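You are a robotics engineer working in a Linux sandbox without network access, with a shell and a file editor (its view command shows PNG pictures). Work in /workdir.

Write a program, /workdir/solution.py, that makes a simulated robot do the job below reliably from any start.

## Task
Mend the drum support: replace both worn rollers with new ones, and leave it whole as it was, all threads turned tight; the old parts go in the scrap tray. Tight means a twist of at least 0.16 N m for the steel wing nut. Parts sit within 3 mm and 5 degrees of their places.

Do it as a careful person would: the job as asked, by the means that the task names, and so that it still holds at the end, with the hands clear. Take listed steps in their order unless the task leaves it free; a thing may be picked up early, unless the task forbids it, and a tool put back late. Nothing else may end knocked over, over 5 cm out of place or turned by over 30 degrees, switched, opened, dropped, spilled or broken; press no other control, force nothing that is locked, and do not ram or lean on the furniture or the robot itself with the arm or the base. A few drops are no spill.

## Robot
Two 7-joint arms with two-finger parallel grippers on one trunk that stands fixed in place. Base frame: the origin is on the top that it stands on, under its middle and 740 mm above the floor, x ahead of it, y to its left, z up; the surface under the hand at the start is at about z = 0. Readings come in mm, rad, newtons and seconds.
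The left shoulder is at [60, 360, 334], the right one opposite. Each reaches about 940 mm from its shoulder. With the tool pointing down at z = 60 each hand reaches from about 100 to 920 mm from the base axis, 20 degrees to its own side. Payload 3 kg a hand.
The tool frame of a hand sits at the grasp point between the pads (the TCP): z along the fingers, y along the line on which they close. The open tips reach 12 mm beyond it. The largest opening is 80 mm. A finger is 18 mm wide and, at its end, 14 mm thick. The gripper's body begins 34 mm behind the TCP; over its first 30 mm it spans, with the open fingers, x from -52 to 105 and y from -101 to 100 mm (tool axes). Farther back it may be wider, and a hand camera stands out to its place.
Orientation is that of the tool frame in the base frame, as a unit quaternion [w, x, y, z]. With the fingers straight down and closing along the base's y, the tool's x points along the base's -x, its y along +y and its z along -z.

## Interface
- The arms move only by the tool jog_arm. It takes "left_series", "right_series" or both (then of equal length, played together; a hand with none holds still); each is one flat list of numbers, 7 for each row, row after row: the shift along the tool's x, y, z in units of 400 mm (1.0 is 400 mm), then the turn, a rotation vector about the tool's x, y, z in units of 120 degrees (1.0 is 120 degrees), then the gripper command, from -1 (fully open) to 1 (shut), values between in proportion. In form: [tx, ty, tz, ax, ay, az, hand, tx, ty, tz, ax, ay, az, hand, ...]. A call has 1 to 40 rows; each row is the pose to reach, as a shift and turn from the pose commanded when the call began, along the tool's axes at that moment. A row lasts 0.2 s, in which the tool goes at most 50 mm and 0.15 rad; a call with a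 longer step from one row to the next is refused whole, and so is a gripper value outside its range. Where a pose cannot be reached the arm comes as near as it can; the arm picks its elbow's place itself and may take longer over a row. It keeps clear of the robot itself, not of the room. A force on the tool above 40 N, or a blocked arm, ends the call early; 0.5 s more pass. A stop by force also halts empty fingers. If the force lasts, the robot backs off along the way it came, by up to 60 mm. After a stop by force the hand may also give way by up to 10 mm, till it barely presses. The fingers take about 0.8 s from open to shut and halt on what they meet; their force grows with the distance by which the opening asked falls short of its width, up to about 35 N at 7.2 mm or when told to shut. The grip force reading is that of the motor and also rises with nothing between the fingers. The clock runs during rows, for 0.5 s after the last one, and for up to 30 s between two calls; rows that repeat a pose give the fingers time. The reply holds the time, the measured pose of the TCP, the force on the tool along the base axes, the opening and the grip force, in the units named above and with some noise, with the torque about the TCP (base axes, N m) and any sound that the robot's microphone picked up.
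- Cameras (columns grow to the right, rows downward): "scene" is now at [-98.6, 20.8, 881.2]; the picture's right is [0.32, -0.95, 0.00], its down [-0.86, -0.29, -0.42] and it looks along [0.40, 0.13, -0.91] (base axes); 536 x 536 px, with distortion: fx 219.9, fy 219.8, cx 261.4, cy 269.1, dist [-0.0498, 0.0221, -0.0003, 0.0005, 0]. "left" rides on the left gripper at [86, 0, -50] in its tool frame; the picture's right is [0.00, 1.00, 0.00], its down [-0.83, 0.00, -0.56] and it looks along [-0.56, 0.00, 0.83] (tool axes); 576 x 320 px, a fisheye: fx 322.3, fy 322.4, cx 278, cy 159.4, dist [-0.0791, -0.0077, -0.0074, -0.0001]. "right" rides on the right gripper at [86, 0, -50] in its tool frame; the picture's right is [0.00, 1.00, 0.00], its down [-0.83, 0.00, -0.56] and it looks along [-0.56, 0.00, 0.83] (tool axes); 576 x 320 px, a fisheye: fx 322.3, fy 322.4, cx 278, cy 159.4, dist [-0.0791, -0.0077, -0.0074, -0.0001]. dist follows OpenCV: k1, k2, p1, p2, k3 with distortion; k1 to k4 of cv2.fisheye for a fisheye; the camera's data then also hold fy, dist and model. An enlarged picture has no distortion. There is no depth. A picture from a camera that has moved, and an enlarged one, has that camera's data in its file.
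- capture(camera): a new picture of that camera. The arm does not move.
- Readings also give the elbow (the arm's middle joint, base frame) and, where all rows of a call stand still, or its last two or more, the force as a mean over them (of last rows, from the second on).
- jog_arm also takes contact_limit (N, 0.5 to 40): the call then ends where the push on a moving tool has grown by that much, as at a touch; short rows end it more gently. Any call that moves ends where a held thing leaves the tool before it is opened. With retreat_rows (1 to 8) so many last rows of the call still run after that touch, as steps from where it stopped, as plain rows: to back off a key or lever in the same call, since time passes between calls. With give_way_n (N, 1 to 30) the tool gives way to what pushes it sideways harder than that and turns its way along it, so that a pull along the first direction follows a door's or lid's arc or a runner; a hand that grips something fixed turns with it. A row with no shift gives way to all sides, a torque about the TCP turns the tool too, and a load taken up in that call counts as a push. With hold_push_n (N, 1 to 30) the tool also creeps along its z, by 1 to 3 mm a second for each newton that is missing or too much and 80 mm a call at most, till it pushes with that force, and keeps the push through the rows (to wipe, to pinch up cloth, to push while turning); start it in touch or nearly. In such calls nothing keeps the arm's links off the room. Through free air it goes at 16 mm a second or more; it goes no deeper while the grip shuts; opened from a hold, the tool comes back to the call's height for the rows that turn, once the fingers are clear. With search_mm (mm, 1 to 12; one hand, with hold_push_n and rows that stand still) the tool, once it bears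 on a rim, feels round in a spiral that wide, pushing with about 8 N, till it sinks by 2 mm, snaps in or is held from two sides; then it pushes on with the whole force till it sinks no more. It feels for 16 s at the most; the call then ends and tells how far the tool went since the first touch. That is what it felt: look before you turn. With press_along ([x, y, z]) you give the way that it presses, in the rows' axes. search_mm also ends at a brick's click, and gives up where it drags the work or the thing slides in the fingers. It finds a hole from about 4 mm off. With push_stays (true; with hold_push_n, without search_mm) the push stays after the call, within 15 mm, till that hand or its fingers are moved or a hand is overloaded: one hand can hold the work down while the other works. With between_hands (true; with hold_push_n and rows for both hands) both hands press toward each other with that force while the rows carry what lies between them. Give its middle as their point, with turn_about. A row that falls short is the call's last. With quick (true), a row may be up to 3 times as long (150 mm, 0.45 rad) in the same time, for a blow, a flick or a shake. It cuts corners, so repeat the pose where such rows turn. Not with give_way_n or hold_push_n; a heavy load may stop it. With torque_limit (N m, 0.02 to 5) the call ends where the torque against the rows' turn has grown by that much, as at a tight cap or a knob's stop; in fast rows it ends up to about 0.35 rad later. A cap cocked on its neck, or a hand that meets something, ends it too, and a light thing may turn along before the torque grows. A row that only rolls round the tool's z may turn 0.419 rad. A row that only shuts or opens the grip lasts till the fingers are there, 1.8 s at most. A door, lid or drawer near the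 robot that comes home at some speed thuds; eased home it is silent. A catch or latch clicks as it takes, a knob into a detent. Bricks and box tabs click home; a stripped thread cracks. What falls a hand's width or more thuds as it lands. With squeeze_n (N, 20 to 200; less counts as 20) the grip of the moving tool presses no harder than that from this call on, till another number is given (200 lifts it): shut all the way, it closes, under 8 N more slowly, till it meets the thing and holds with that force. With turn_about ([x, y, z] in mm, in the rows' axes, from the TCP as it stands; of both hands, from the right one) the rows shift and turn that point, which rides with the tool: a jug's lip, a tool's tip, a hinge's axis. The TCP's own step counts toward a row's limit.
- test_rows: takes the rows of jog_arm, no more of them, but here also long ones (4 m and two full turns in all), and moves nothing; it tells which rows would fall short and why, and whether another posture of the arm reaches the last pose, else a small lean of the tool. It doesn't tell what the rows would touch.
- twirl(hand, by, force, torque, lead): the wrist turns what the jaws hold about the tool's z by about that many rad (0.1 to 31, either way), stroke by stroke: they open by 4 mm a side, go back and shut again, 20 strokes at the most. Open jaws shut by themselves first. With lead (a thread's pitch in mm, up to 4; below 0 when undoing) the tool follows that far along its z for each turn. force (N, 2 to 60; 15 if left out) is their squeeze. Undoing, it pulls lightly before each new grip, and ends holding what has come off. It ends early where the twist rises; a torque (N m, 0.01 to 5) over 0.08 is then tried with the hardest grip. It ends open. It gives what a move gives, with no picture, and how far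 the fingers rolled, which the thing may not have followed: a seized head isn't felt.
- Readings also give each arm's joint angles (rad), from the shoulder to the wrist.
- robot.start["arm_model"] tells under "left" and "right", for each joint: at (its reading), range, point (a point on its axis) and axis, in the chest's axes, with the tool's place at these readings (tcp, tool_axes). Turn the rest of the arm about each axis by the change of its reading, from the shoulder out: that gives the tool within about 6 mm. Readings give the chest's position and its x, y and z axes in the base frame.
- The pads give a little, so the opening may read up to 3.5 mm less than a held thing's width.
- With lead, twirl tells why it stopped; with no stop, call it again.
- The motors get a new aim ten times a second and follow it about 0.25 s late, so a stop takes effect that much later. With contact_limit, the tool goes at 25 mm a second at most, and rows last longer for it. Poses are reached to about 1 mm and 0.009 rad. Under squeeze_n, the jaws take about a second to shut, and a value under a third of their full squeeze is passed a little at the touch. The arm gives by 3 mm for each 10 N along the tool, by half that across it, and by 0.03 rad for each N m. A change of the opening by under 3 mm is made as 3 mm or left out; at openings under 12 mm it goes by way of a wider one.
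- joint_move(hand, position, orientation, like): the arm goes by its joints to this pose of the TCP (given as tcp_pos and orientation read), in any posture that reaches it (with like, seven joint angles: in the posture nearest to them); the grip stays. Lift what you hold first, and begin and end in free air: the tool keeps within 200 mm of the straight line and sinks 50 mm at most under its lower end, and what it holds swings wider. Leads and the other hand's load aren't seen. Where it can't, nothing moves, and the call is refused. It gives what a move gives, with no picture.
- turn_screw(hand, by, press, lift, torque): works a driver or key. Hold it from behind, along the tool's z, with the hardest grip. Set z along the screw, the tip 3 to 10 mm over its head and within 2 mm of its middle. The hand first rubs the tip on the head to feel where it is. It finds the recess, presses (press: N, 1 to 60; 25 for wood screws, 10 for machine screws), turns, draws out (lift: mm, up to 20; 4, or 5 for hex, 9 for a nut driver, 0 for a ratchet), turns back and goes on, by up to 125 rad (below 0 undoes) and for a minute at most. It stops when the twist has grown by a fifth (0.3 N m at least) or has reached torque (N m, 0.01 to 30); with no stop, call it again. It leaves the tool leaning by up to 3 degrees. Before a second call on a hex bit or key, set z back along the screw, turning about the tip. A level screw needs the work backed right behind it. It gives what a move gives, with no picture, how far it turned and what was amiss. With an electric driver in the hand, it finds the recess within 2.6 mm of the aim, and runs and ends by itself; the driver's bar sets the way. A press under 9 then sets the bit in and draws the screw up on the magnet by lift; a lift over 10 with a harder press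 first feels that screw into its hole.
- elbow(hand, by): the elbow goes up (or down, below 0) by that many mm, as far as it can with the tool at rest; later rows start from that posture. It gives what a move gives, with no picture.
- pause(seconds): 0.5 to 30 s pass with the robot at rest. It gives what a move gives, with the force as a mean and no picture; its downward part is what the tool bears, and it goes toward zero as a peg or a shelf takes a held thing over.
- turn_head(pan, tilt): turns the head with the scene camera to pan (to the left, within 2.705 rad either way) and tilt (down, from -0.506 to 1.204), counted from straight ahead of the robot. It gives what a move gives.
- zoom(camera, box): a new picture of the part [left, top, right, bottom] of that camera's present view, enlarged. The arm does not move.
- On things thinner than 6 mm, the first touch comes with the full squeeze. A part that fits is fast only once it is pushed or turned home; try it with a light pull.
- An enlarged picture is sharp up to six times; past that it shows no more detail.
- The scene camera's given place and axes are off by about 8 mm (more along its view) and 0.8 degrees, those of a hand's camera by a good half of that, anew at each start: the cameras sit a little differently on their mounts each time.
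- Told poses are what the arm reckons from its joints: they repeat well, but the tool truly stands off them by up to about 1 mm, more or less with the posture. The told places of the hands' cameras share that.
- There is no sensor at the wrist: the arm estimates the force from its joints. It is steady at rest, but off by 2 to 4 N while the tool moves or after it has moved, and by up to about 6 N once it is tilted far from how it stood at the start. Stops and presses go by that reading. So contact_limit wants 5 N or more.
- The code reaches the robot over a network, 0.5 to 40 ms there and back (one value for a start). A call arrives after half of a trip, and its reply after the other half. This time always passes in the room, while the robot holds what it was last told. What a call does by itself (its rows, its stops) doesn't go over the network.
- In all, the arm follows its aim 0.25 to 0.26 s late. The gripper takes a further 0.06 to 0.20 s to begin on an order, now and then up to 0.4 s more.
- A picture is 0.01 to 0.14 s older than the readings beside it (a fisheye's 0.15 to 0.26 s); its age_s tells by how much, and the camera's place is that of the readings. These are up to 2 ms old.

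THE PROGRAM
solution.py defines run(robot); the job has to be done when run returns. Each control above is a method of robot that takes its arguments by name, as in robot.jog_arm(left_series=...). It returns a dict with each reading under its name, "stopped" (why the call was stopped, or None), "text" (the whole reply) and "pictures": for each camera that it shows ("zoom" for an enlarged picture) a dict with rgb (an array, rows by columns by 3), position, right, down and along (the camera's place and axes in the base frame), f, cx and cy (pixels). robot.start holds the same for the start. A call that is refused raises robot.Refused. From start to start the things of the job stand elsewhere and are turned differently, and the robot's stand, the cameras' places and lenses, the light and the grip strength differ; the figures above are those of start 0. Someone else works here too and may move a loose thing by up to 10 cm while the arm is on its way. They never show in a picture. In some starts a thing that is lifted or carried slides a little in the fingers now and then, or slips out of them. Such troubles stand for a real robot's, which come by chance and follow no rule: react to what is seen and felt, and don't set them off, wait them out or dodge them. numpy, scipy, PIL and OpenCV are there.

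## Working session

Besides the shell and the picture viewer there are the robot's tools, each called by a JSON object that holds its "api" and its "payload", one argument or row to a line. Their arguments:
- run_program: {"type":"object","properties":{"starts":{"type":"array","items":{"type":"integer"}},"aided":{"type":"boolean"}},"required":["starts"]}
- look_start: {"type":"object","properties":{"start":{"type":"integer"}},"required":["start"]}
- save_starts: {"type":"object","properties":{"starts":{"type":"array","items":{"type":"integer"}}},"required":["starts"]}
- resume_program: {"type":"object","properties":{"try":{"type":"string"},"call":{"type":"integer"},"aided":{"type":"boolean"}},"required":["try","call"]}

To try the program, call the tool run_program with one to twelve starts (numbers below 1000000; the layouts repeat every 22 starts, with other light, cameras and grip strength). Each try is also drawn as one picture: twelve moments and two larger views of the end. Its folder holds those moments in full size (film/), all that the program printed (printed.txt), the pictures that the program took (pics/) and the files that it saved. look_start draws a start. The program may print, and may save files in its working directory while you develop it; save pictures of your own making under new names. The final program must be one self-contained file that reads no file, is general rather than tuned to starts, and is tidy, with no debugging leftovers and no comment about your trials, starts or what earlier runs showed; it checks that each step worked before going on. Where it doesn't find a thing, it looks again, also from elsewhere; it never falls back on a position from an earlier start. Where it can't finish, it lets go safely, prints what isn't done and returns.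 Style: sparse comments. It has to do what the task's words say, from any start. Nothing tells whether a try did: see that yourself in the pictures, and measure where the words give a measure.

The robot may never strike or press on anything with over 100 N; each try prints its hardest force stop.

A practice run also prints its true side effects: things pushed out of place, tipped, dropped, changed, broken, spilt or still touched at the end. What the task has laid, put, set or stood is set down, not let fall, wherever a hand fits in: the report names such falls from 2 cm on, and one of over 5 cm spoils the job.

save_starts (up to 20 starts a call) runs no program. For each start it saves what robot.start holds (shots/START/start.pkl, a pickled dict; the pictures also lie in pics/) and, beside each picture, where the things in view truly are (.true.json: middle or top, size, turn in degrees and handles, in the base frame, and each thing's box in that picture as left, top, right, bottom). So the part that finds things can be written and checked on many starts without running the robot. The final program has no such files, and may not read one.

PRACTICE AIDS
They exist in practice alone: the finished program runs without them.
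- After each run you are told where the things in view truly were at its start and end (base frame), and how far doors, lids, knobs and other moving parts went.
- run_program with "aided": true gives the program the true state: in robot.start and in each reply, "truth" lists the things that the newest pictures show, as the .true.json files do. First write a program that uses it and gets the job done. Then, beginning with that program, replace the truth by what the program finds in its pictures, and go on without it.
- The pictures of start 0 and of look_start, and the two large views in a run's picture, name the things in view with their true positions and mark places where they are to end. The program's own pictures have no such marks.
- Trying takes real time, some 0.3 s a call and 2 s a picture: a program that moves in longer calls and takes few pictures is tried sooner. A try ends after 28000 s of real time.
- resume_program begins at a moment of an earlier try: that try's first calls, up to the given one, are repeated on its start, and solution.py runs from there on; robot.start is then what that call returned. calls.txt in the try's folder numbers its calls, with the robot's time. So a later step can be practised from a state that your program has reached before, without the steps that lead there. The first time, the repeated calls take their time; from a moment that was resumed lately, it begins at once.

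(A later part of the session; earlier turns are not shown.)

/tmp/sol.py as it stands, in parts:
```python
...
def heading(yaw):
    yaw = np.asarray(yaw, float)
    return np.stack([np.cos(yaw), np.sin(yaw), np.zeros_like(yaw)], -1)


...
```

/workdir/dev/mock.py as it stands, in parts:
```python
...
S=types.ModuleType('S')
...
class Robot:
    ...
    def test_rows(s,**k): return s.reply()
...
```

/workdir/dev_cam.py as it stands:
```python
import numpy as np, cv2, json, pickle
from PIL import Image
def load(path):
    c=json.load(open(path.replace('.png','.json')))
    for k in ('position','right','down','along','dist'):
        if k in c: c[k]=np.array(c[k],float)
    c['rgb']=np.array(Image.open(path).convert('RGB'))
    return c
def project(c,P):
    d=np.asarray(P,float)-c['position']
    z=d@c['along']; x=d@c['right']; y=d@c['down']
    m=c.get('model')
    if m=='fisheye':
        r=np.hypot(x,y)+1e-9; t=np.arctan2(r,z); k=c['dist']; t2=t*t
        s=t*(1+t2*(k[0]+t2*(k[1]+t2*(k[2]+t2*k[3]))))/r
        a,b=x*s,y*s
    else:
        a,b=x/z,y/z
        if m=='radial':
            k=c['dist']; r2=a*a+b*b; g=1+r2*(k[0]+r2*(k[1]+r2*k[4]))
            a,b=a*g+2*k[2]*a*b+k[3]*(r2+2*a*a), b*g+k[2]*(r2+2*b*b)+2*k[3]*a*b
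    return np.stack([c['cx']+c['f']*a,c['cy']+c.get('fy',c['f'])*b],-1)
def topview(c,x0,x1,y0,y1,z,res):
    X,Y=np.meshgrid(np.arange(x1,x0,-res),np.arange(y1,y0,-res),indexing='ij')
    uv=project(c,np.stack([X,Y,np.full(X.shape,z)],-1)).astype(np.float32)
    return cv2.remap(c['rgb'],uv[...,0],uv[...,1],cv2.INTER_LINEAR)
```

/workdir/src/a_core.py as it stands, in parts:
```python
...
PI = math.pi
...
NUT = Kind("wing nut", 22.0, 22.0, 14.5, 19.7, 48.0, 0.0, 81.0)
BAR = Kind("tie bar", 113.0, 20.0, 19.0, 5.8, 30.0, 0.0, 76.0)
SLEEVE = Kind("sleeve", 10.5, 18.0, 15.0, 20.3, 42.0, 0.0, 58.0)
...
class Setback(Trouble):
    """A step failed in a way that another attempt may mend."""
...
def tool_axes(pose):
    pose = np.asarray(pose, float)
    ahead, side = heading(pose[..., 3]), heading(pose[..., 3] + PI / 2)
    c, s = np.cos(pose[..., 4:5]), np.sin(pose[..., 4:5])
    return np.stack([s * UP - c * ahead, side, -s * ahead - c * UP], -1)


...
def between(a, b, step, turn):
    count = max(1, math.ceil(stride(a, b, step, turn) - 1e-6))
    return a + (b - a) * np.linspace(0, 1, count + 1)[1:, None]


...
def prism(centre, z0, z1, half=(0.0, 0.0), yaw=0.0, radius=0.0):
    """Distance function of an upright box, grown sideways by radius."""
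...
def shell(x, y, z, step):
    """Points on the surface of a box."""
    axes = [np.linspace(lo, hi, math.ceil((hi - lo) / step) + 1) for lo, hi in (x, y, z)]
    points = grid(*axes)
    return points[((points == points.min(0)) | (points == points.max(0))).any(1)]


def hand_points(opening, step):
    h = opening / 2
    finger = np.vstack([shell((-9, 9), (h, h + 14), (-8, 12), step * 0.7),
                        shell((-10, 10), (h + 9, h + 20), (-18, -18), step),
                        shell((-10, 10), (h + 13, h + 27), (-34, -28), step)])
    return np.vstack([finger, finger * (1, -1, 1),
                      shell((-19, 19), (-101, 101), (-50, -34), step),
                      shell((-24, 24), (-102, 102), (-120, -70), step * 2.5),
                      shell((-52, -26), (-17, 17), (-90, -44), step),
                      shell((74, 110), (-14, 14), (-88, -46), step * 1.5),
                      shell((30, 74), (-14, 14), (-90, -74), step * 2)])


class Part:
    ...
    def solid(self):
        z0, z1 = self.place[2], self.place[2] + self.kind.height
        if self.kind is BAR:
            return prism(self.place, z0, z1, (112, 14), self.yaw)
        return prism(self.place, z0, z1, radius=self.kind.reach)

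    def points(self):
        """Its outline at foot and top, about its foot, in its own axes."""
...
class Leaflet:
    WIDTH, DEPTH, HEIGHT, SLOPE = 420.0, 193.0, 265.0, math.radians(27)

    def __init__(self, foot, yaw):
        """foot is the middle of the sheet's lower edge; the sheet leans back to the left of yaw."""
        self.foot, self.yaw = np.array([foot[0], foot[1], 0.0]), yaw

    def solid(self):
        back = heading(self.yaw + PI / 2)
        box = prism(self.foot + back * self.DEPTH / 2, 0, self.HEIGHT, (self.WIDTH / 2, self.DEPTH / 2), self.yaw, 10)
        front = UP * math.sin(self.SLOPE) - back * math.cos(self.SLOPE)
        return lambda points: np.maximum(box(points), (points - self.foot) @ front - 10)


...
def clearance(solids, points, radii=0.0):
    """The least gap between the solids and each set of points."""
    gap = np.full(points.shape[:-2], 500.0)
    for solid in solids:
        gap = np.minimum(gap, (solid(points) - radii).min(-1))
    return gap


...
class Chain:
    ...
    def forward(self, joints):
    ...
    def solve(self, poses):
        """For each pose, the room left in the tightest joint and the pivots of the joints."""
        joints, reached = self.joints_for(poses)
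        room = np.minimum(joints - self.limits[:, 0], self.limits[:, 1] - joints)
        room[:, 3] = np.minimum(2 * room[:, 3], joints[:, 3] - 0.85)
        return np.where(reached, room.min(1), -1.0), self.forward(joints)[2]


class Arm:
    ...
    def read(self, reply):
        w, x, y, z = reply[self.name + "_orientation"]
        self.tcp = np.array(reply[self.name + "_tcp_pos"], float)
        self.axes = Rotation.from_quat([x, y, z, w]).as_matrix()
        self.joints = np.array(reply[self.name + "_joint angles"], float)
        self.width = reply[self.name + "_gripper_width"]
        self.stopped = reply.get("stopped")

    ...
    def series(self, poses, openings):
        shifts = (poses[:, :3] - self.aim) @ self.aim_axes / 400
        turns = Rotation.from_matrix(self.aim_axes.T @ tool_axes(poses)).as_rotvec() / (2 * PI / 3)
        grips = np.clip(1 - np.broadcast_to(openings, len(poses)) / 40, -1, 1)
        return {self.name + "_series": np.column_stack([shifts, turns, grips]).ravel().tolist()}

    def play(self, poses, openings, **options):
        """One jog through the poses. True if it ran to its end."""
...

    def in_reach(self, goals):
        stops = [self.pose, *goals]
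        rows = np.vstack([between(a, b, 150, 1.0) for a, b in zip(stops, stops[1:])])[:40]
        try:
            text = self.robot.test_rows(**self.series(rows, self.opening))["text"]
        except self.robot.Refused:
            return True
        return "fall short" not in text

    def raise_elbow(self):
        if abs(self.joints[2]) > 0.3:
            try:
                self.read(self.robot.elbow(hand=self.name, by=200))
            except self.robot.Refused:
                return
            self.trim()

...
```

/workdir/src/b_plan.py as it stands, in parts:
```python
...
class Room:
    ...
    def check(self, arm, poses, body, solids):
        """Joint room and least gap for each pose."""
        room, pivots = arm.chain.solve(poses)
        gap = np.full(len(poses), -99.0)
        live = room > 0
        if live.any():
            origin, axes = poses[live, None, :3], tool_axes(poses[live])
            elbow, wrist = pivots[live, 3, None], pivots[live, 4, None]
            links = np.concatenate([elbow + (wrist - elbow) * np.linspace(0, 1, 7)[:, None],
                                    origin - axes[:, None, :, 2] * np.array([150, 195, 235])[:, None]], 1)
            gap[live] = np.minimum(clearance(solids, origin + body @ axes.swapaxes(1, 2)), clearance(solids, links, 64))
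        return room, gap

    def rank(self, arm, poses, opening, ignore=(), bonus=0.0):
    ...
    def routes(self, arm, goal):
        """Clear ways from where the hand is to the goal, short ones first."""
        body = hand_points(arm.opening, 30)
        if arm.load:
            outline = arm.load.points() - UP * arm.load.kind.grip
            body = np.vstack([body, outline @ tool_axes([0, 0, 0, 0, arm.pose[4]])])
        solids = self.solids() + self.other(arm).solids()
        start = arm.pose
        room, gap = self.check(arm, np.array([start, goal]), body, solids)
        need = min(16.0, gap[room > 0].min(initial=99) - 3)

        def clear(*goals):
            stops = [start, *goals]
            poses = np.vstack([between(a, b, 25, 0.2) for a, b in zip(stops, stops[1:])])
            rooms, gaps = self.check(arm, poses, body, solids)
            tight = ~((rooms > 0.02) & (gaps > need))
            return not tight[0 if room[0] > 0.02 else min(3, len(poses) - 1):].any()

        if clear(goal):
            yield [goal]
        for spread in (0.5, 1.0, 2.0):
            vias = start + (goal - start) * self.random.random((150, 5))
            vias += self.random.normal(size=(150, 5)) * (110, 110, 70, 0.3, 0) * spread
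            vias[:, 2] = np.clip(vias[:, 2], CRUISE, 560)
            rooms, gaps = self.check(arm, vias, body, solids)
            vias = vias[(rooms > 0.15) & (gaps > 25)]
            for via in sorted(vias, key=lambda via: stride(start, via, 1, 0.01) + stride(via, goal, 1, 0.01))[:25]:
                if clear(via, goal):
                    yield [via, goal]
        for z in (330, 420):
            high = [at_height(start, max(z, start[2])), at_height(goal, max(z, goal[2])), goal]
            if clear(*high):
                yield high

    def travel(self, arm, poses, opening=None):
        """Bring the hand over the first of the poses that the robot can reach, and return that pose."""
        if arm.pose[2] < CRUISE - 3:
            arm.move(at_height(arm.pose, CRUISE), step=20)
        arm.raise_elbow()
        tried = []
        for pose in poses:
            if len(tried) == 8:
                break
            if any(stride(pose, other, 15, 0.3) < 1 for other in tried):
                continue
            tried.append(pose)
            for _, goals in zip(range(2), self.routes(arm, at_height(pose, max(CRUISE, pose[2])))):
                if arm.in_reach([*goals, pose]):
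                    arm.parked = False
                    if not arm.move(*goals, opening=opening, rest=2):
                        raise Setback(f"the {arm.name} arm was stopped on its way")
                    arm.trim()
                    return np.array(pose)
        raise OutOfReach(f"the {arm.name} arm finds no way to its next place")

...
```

```bash
cd /workdir; cat > dev/lg.py <<'EOF'
import json,glob,sys,numpy as np
def entries(run):
    L=json.load(open(f'{run}/log.json'))[1:]
    P=[p for p in sorted(glob.glob(f'{run}/pics/*.png')) if not p.split('/')[-1].startswith('000_')]
    for l,p in zip(L,P): l['png']=p
    return L
if __name__=='__main__':
    for l in entries(sys.argv[1]):
        print(l['png'].split('/')[-1],l['tag'],l['arm'],l['pose'] and np.round(l['pose'],1).tolist(),l['part'] and l['part'][0],[(t['centre'],t['yaw']) for t in l['truth'] if sys.argv[2] in t['name'] and 'centre' in t])
EOF
python dev/lg.py runs/017_start5 leaflet | sed -n 8,32p; python dev/lg.py runs/017_start5 bar | tail -14
```

```text
036_zoom.png gauge left [406.6, 243.6, 135.0, -2.6, -0.0] None [([543.0, -1.0, 133.0], -133.0)]
039_zoom.png gauge left [279.4, 116.4, 135.0, -2.6, -0.0] None [([543.0, -1.0, 133.0], -133.0)]
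044_zoom.png gauge left [279.4, 116.4, 185.0, 0.5, 0.0] None [([543.0, -1.0, 133.0], -133.0)]
126_zoom.png held left [392.0, 384.0, 135.0, 1.0, 0.0] wing nut [([543.0, -1.0, 133.0], -133.0)]
208_zoom.png held left [440.0, 480.0, 135.0, -1.1, 0.0] wing nut []
224_zoom.png held left [392.0, 576.0, 135.0, -2.4, 0.0] tie bar []
240_zoom.png held left [472.0, 336.0, 135.0, -2.4, 0.0] sleeve [([543.0, -1.0, 133.0], -133.0)]
255_zoom.png held left [520.0, 288.0, 135.0, -2.4, 0.0] sleeve [([543.0, -1.0, 133.0], -133.0)]
270_zoom.png held left [184.5, -129.9, 135.0, -1.3, 0.7] worn roller [([543.0, -1.0, 133.0], -133.0)]
286_zoom.png held left [697.6, 334.7, 135.0, -0.7, 0.7] worn roller [([543.0, -1.0, 133.0], -133.0)]
295_left.png spot left [184.0, -128.0, 135.0, -0.7, 0.0] worn roller [([542.0, -7.0, 133.0], -134.0)]
297_zoom.png close left [184.0, -128.0, 62.0, -0.7, 0.0] worn roller [([542.0, -7.0, 133.0], -134.0)]
305_left.png tray left [605.0, 459.2, 135.0, -1.6, 0.0] None []
306_zoom.png held left [605.0, 459.2, 135.0, -1.6, 0.0] worn roller []
317_left.png spot left [696.0, 336.0, 135.0, -1.2, 0.0] worn roller [([542.0, -7.0, 133.0], -134.0)]
319_zoom.png close left [696.0, 335.0, 62.0, -1.2, 0.0] worn roller [([542.0, -7.0, 133.0], -134.0)]
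328_left.png tray left [565.1, 408.7, 135.0, -1.5, 0.0] None [([542.0, -7.0, 133.0], -134.0)]
329_zoom.png held left [565.1, 408.7, 135.0, -1.5, 0.0] worn roller [([542.0, -7.0, 133.0], -134.0)]
341_right.png spot right [173.0, 252.9, 135.0, -0.0, 0.7] new roller [([542.0, -7.0, 133.0], -134.0)]
343_zoom.png close right [173.0, 252.9, 62.0, -0.0, 0.7] new roller [([542.0, -7.0, 133.0], -134.0)]
350_zoom.png held right [408.6, 243.1, 135.0, -0.3, 0.7] new roller [([542.0, -7.0, 133.0], -134.0)]
361_left.png spot left [135.6, -12.8, 135.0, 0.6, 0.7] new roller [([542.0, -7.0, 133.0], -134.0)]
363_zoom.png close left [135.6, -12.8, 62.0, 0.6, 0.7] new roller [([542.0, -7.0, 133.0], -134.0)]
371_zoom.png held left [280.8, 117.7, 135.0, 0.8, 0.7] new roller [([542.0, -7.0, 133.0], -134.0)]
386_left.png spot left [472.0, 336.0, 135.0, 0.4, 0.0] sleeve [([542.0, -7.0, 133.0], -134.0)]
386_left.png spot left [472.0, 336.0, 135.0, 0.4, 0.0] sleeve [([393.0, 576.0, 10.0], -135.0)]
388_zoom.png close left [472.0, 336.0, 50.0, 0.4, 0.0] sleeve [([393.0, 576.0, 10.0], -135.0)]
396_zoom.png held left [406.6, 243.6, 135.0, 0.4, 0.0] sleeve [([393.0, 576.0, 10.0], -135.0)]
406_left.png spot left [520.0, 288.0, 135.0, 1.0, 0.0] sleeve [([393.0, 576.0, 10.0], -135.0)]
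408_zoom.png close left [520.0, 288.0, 50.0, 1.0, 0.0] sleeve [([393.0, 576.0, 10.0], -135.0)]
416_zoom.png held left [279.4, 116.4, 135.0, 1.0, 0.0] sleeve [([393.0, 576.0, 10.0], -135.0)]
426_left.png spot left [392.0, 576.0, 135.0, 0.8, 0.0] tie bar [([393.0, 576.0, 10.0], -135.0)]
428_zoom.png close left [393.0, 576.0, 52.0, 0.8, 0.0] tie bar [([393.0, 576.0, 10.0], -135.0)]
436_left.png lost left [368.7, 372.5, 135.8, 0.8, -0.0] tie bar [([371.0, 430.0, 10.0], -131.0)]
439_left.png lost left [368.7, 372.5, 135.8, 0.8, -0.0] tie bar [([371.0, 430.0, 10.0], -131.0)]
442_scene.png seek None None tie bar [([371.0, 430.0, 10.0], -131.0)]
443_scene.png seek None None tie bar [([371.0, 430.0, 10.0], -131.0)]
444_scene.png seek None None tie bar [([371.0, 430.0, 10.0], -131.0)]
445_scene.png seek None None tie bar [([371.0, 430.0, 10.0], -131.0)]
```

View /workdir/runs/017_start5/film.png

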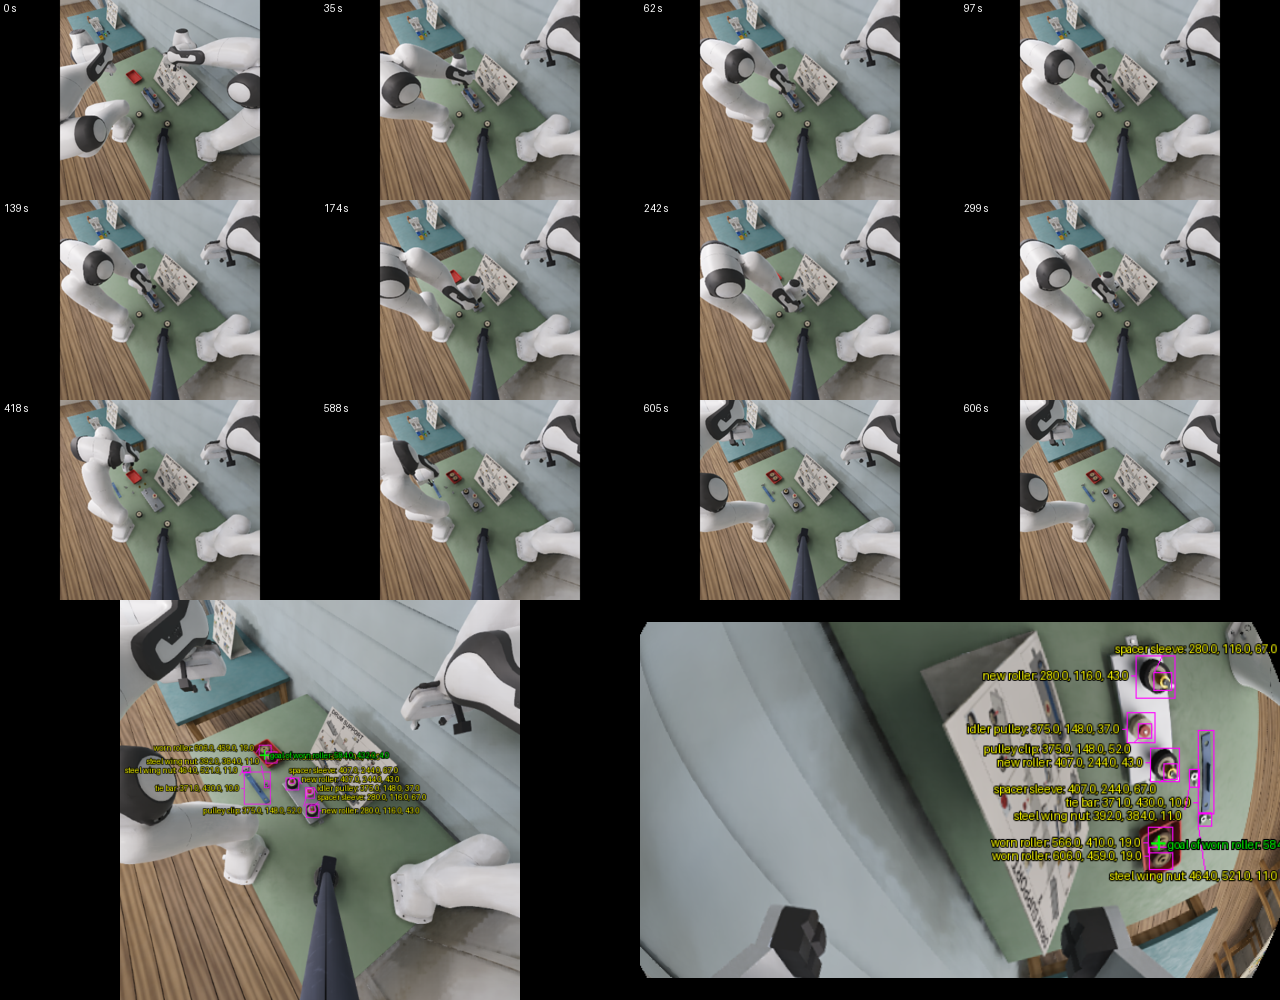

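```bash
cd /workdir; cat > dev/meas3.py <<'EOF'
import sys; sys.path.insert(0,'/workdir'); sys.path.insert(0,'/workdir/dev')
from mock import *
from dev_cam import load,project
import cv2
from PIL import Image
ims=[]
for n,png in ((5,'runs/017_start5/pics/442_scene.png'),(12,'shots/12/pics/000_scene.png'),(4,'shots/4/pics/000_scene.png'),(5,'shots/5/pics/000_right.png')):
    c=load(png); t=[x for x in json.load(open(f'shots/{n}/pics/000_scene.true.json'))['things'] if 'leaflet' in x['name']][0]
    yaw=math.radians(t['yaw']); ce=np.array(t['centre'])*[1,1,0]
    if S.heading(yaw+S.PI/2)@ce<0: yaw+=S.PI
    u,b=S.heading(yaw),S.heading(yaw+S.PI/2); f=ce-96.5*b; k=4
    im=cv2.resize(c['rgb'],None,fx=k,fy=k,interpolation=cv2.INTER_CUBIC)
    def poly(P,col):
        P=np.array(P,float); Q=np.vstack([np.linspace(a,b_,20) for a,b_ in zip(P,P[1:])]); cv2.polylines(im,[((project(c,Q)+.5)*k).astype(np.int32)],False,col,1)
    top=f+135*b+265*S.UP
    poly([f-210*u,f+210*u,top+210*u,top-210*u,f-210*u],(255,0,0)); poly([f-210*u,f-210*u+193*b,f+210*u+193*b,f+210*u],(0,0,255))
    if 'scene' in png:
        x,y=((project(c,f+100*b+100*S.UP))*k).astype(int); ims.append(im[max(0,y-350):max(0,y-350)+700,x-400:x+400])
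        r=Robot(n)
    else: ims.append(cv2.resize(im,(800,444)).tolist() and np.vstack([cv2.resize(im,(800,444)),np.zeros((256,800,3),np.uint8)]))
Image.fromarray(np.vstack([np.hstack(ims[:2]),np.hstack(ims[2:])])).save('pics/m1.png')
EOF
python dev/meas3.py
```

```text
(no output)
```

View /workdir/pics/m1.png

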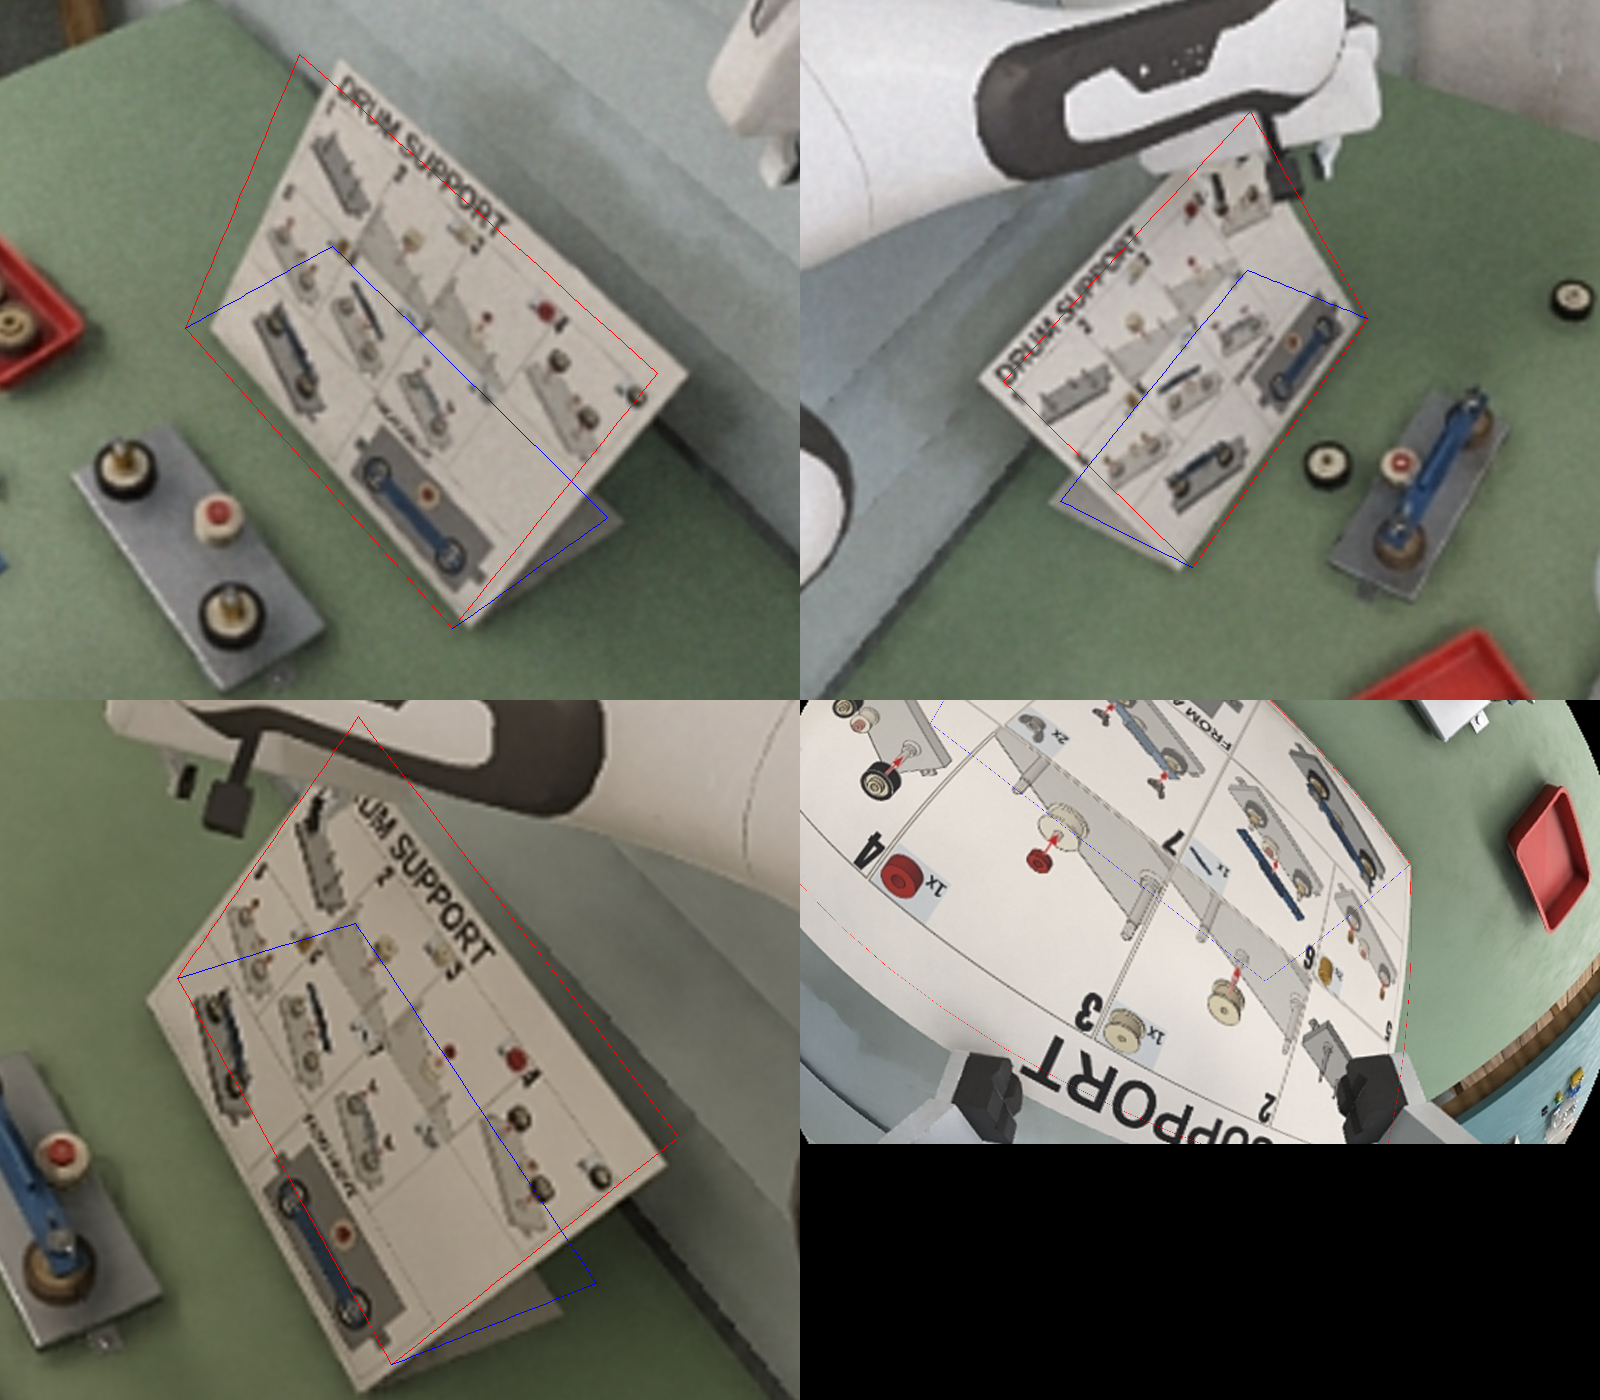

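```bash
cd /workdir; python - <<'EOF'
p='src/a_core.py'; s=open(p).read()
s=s.replace("shell((-24, 24), (-102, 102), (-120, -70), step * 2.5),","shell((-26, 26), (-102, 102), (-150, -70), step * 2.5),")
s=s.replace('''        """For each pose, the room left in the tightest joint and the pivots of the joints."""''','''        """For each pose, the room left in the tightest joint and the middles of balls that cover the links."""''')
s=s.replace('''        return np.where(reached, room.min(1), -1.0), self.forward(joints)[2]
''','''        return np.where(reached, room.min(1), -1.0), self.balls(joints)

    def balls(self, joints):
        tcp, tool, pivots, hinges = self.forward(joints)
        forearm = pivots[:, 3, None] + (pivots[:, 4] - pivots[:, 3])[:, None] * np.linspace(0, 1, 7)[:, None]
        across = 68 * hinges[:, 5, None]
        neck = tcp[:, None] - tool[:, None, :, 2] * np.array([150, 195, 235])[:, None]
        return np.concatenate([forearm, forearm[:, 4:] + across, forearm[:, 4:] - across, neck], 1)
''')
s=s.replace('''            return prism(self.place, z0, z1, (112, 14), self.yaw)
''','''            return prism(self.place, z0, z1, (112, 14), self.yaw)
        if self.kind is NUT:
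            return prism(self.place, z0, z1, (12, 1), self.yaw, 10)
''')
s=s.replace('5.8, 30.0, 0.0, 76.0','5.8, 24.0, 0.0, 76.0')
s=s.replace('math.radians(27)','math.radians(28)')
old=s[s.index("    def in_reach("):s.index("    def raise_elbow")]
new='''    def in_reach(self, goals):
        stops = [self.pose, *goals]
        rows = np.vstack([between(a, b, 150, 1.0) for a, b in zip(stops, stops[1:])])[:40]
        try:
            text = self.robot.test_rows(**self.series(rows, self.opening))["text"]
        except self.robot.Refused as e:
            print('   refused', e)
            return True
        if "fall short" in text: print('   test', self.pose.round(2), np.round(goals, 2).tolist(), self.joints, text[:300])
        return "fall short" not in text

'''
s=s.replace(old,new)
s=s.replace('''        turns = Rotation.from_matrix(self.aim_axes.T @ tool_axes(poses)).as_rotvec() / (2 * PI / 3)
''','''        turns = Rotation.from_matrix(self.aim_axes.T @ tool_axes(poses)).as_rotvec()
        for before, turn in zip(turns, turns[1:]):
            if np.linalg.norm(turn - before) > PI:
                turn *= 1 - 2 * PI / np.linalg.norm(turn)
''').replace("np.column_stack([shifts, turns, grips])","np.column_stack([shifts, turns / (2 * PI / 3), grips])")
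open(p,'w').write(s)
p='src/b_plan.py'; s=open(p).read()
old=s[s.index("        room, pivots = arm.chain.solve(poses)"):s.index("        return room, gap\n")]
new='''        room, balls = arm.chain.solve(poses)
        gap = np.full(len(poses), -99.0)
        live = room > 0
        if live.any():
            points = poses[live, None, :3] + body @ tool_axes(poses[live]).swapaxes(1, 2)
            gap[live] = np.minimum(clearance(solids, points), clearance(solids, balls[live], 68))
'''
s=s.replace(old,new)
s=s.replace("need = min(16.0,","need = min(25.0,").replace("(gaps > 25)]","(gaps > 35)]")
open(p,'w').write(s)
p='src/d_job.py'; s=open(p).read()
s=s.replace('''                    raise Setback(f"the {arm.name} arm was stopped on its way")''','XX')
open(p,'w').write(s)
p='src/b_plan.py'; s=open(p).read()
s=s.replace('''was stopped on its way")''','''was stopped on its way: {arm.stopped}")''')
open(p,'w').write(s)
EOF
(python dev/mock.py 5 12 13 14 15 16 1 2 3 4 6 > /tmp/o1 2>&1 &  python dev/mock.py 17 18 19 20 21 0 7 8 9 10 11 > /tmp/o2 2>&1; wait); cat /tmp/o1 /tmp/o2 | cut -c1-250
```

```text
5 504 calls 14 s ['worker left'] OK llllrl
12 321 calls 11 s ['worker right', 'setback: the left arm finds no way to its next place', 'setback: the left arm finds no way to its next place', 'setback: the left arm finds no way to its next place', 'setback: the left arm finds no way to its next
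 rrllll
13 495 calls 15 s ['worker left'] OK llllll
14 500 calls 12 s ['worker right'] OK rrllrr
15 495 calls 14 s ['worker left'] OK llllll
16 496 calls 15 s ['worker left'] OK llllll
1 496 calls 13 s ['worker left'] OK llllll
2 496 calls 17 s ['worker left'] OK llllll
3 496 calls 15 s ['worker left'] OK llllll
4 495 calls 14 s ['worker left'] OK llllll
6 497 calls 13 s ['worker left'] OK llllll
17 498 calls 15 s ['worker left'] OK llllll
18 496 calls 15 s ['worker left'] OK llllll
19 498 calls 15 s ['worker left'] OK llllll
20 497 calls 15 s ['worker left'] OK llllll
21 499 calls 15 s ['worker right'] OK rrrrrr
0 496 calls 14 s ['worker left'] OK llllll
7 495 calls 14 s ['worker left'] OK llllll
8 497 calls 14 s ['worker left'] OK llllll
9 496 calls 14 s ['worker left'] OK llllll
10 495 calls 13 s ['worker left'] OK llllll
11 496 calls 13 s ['worker left'] OK llllll
```

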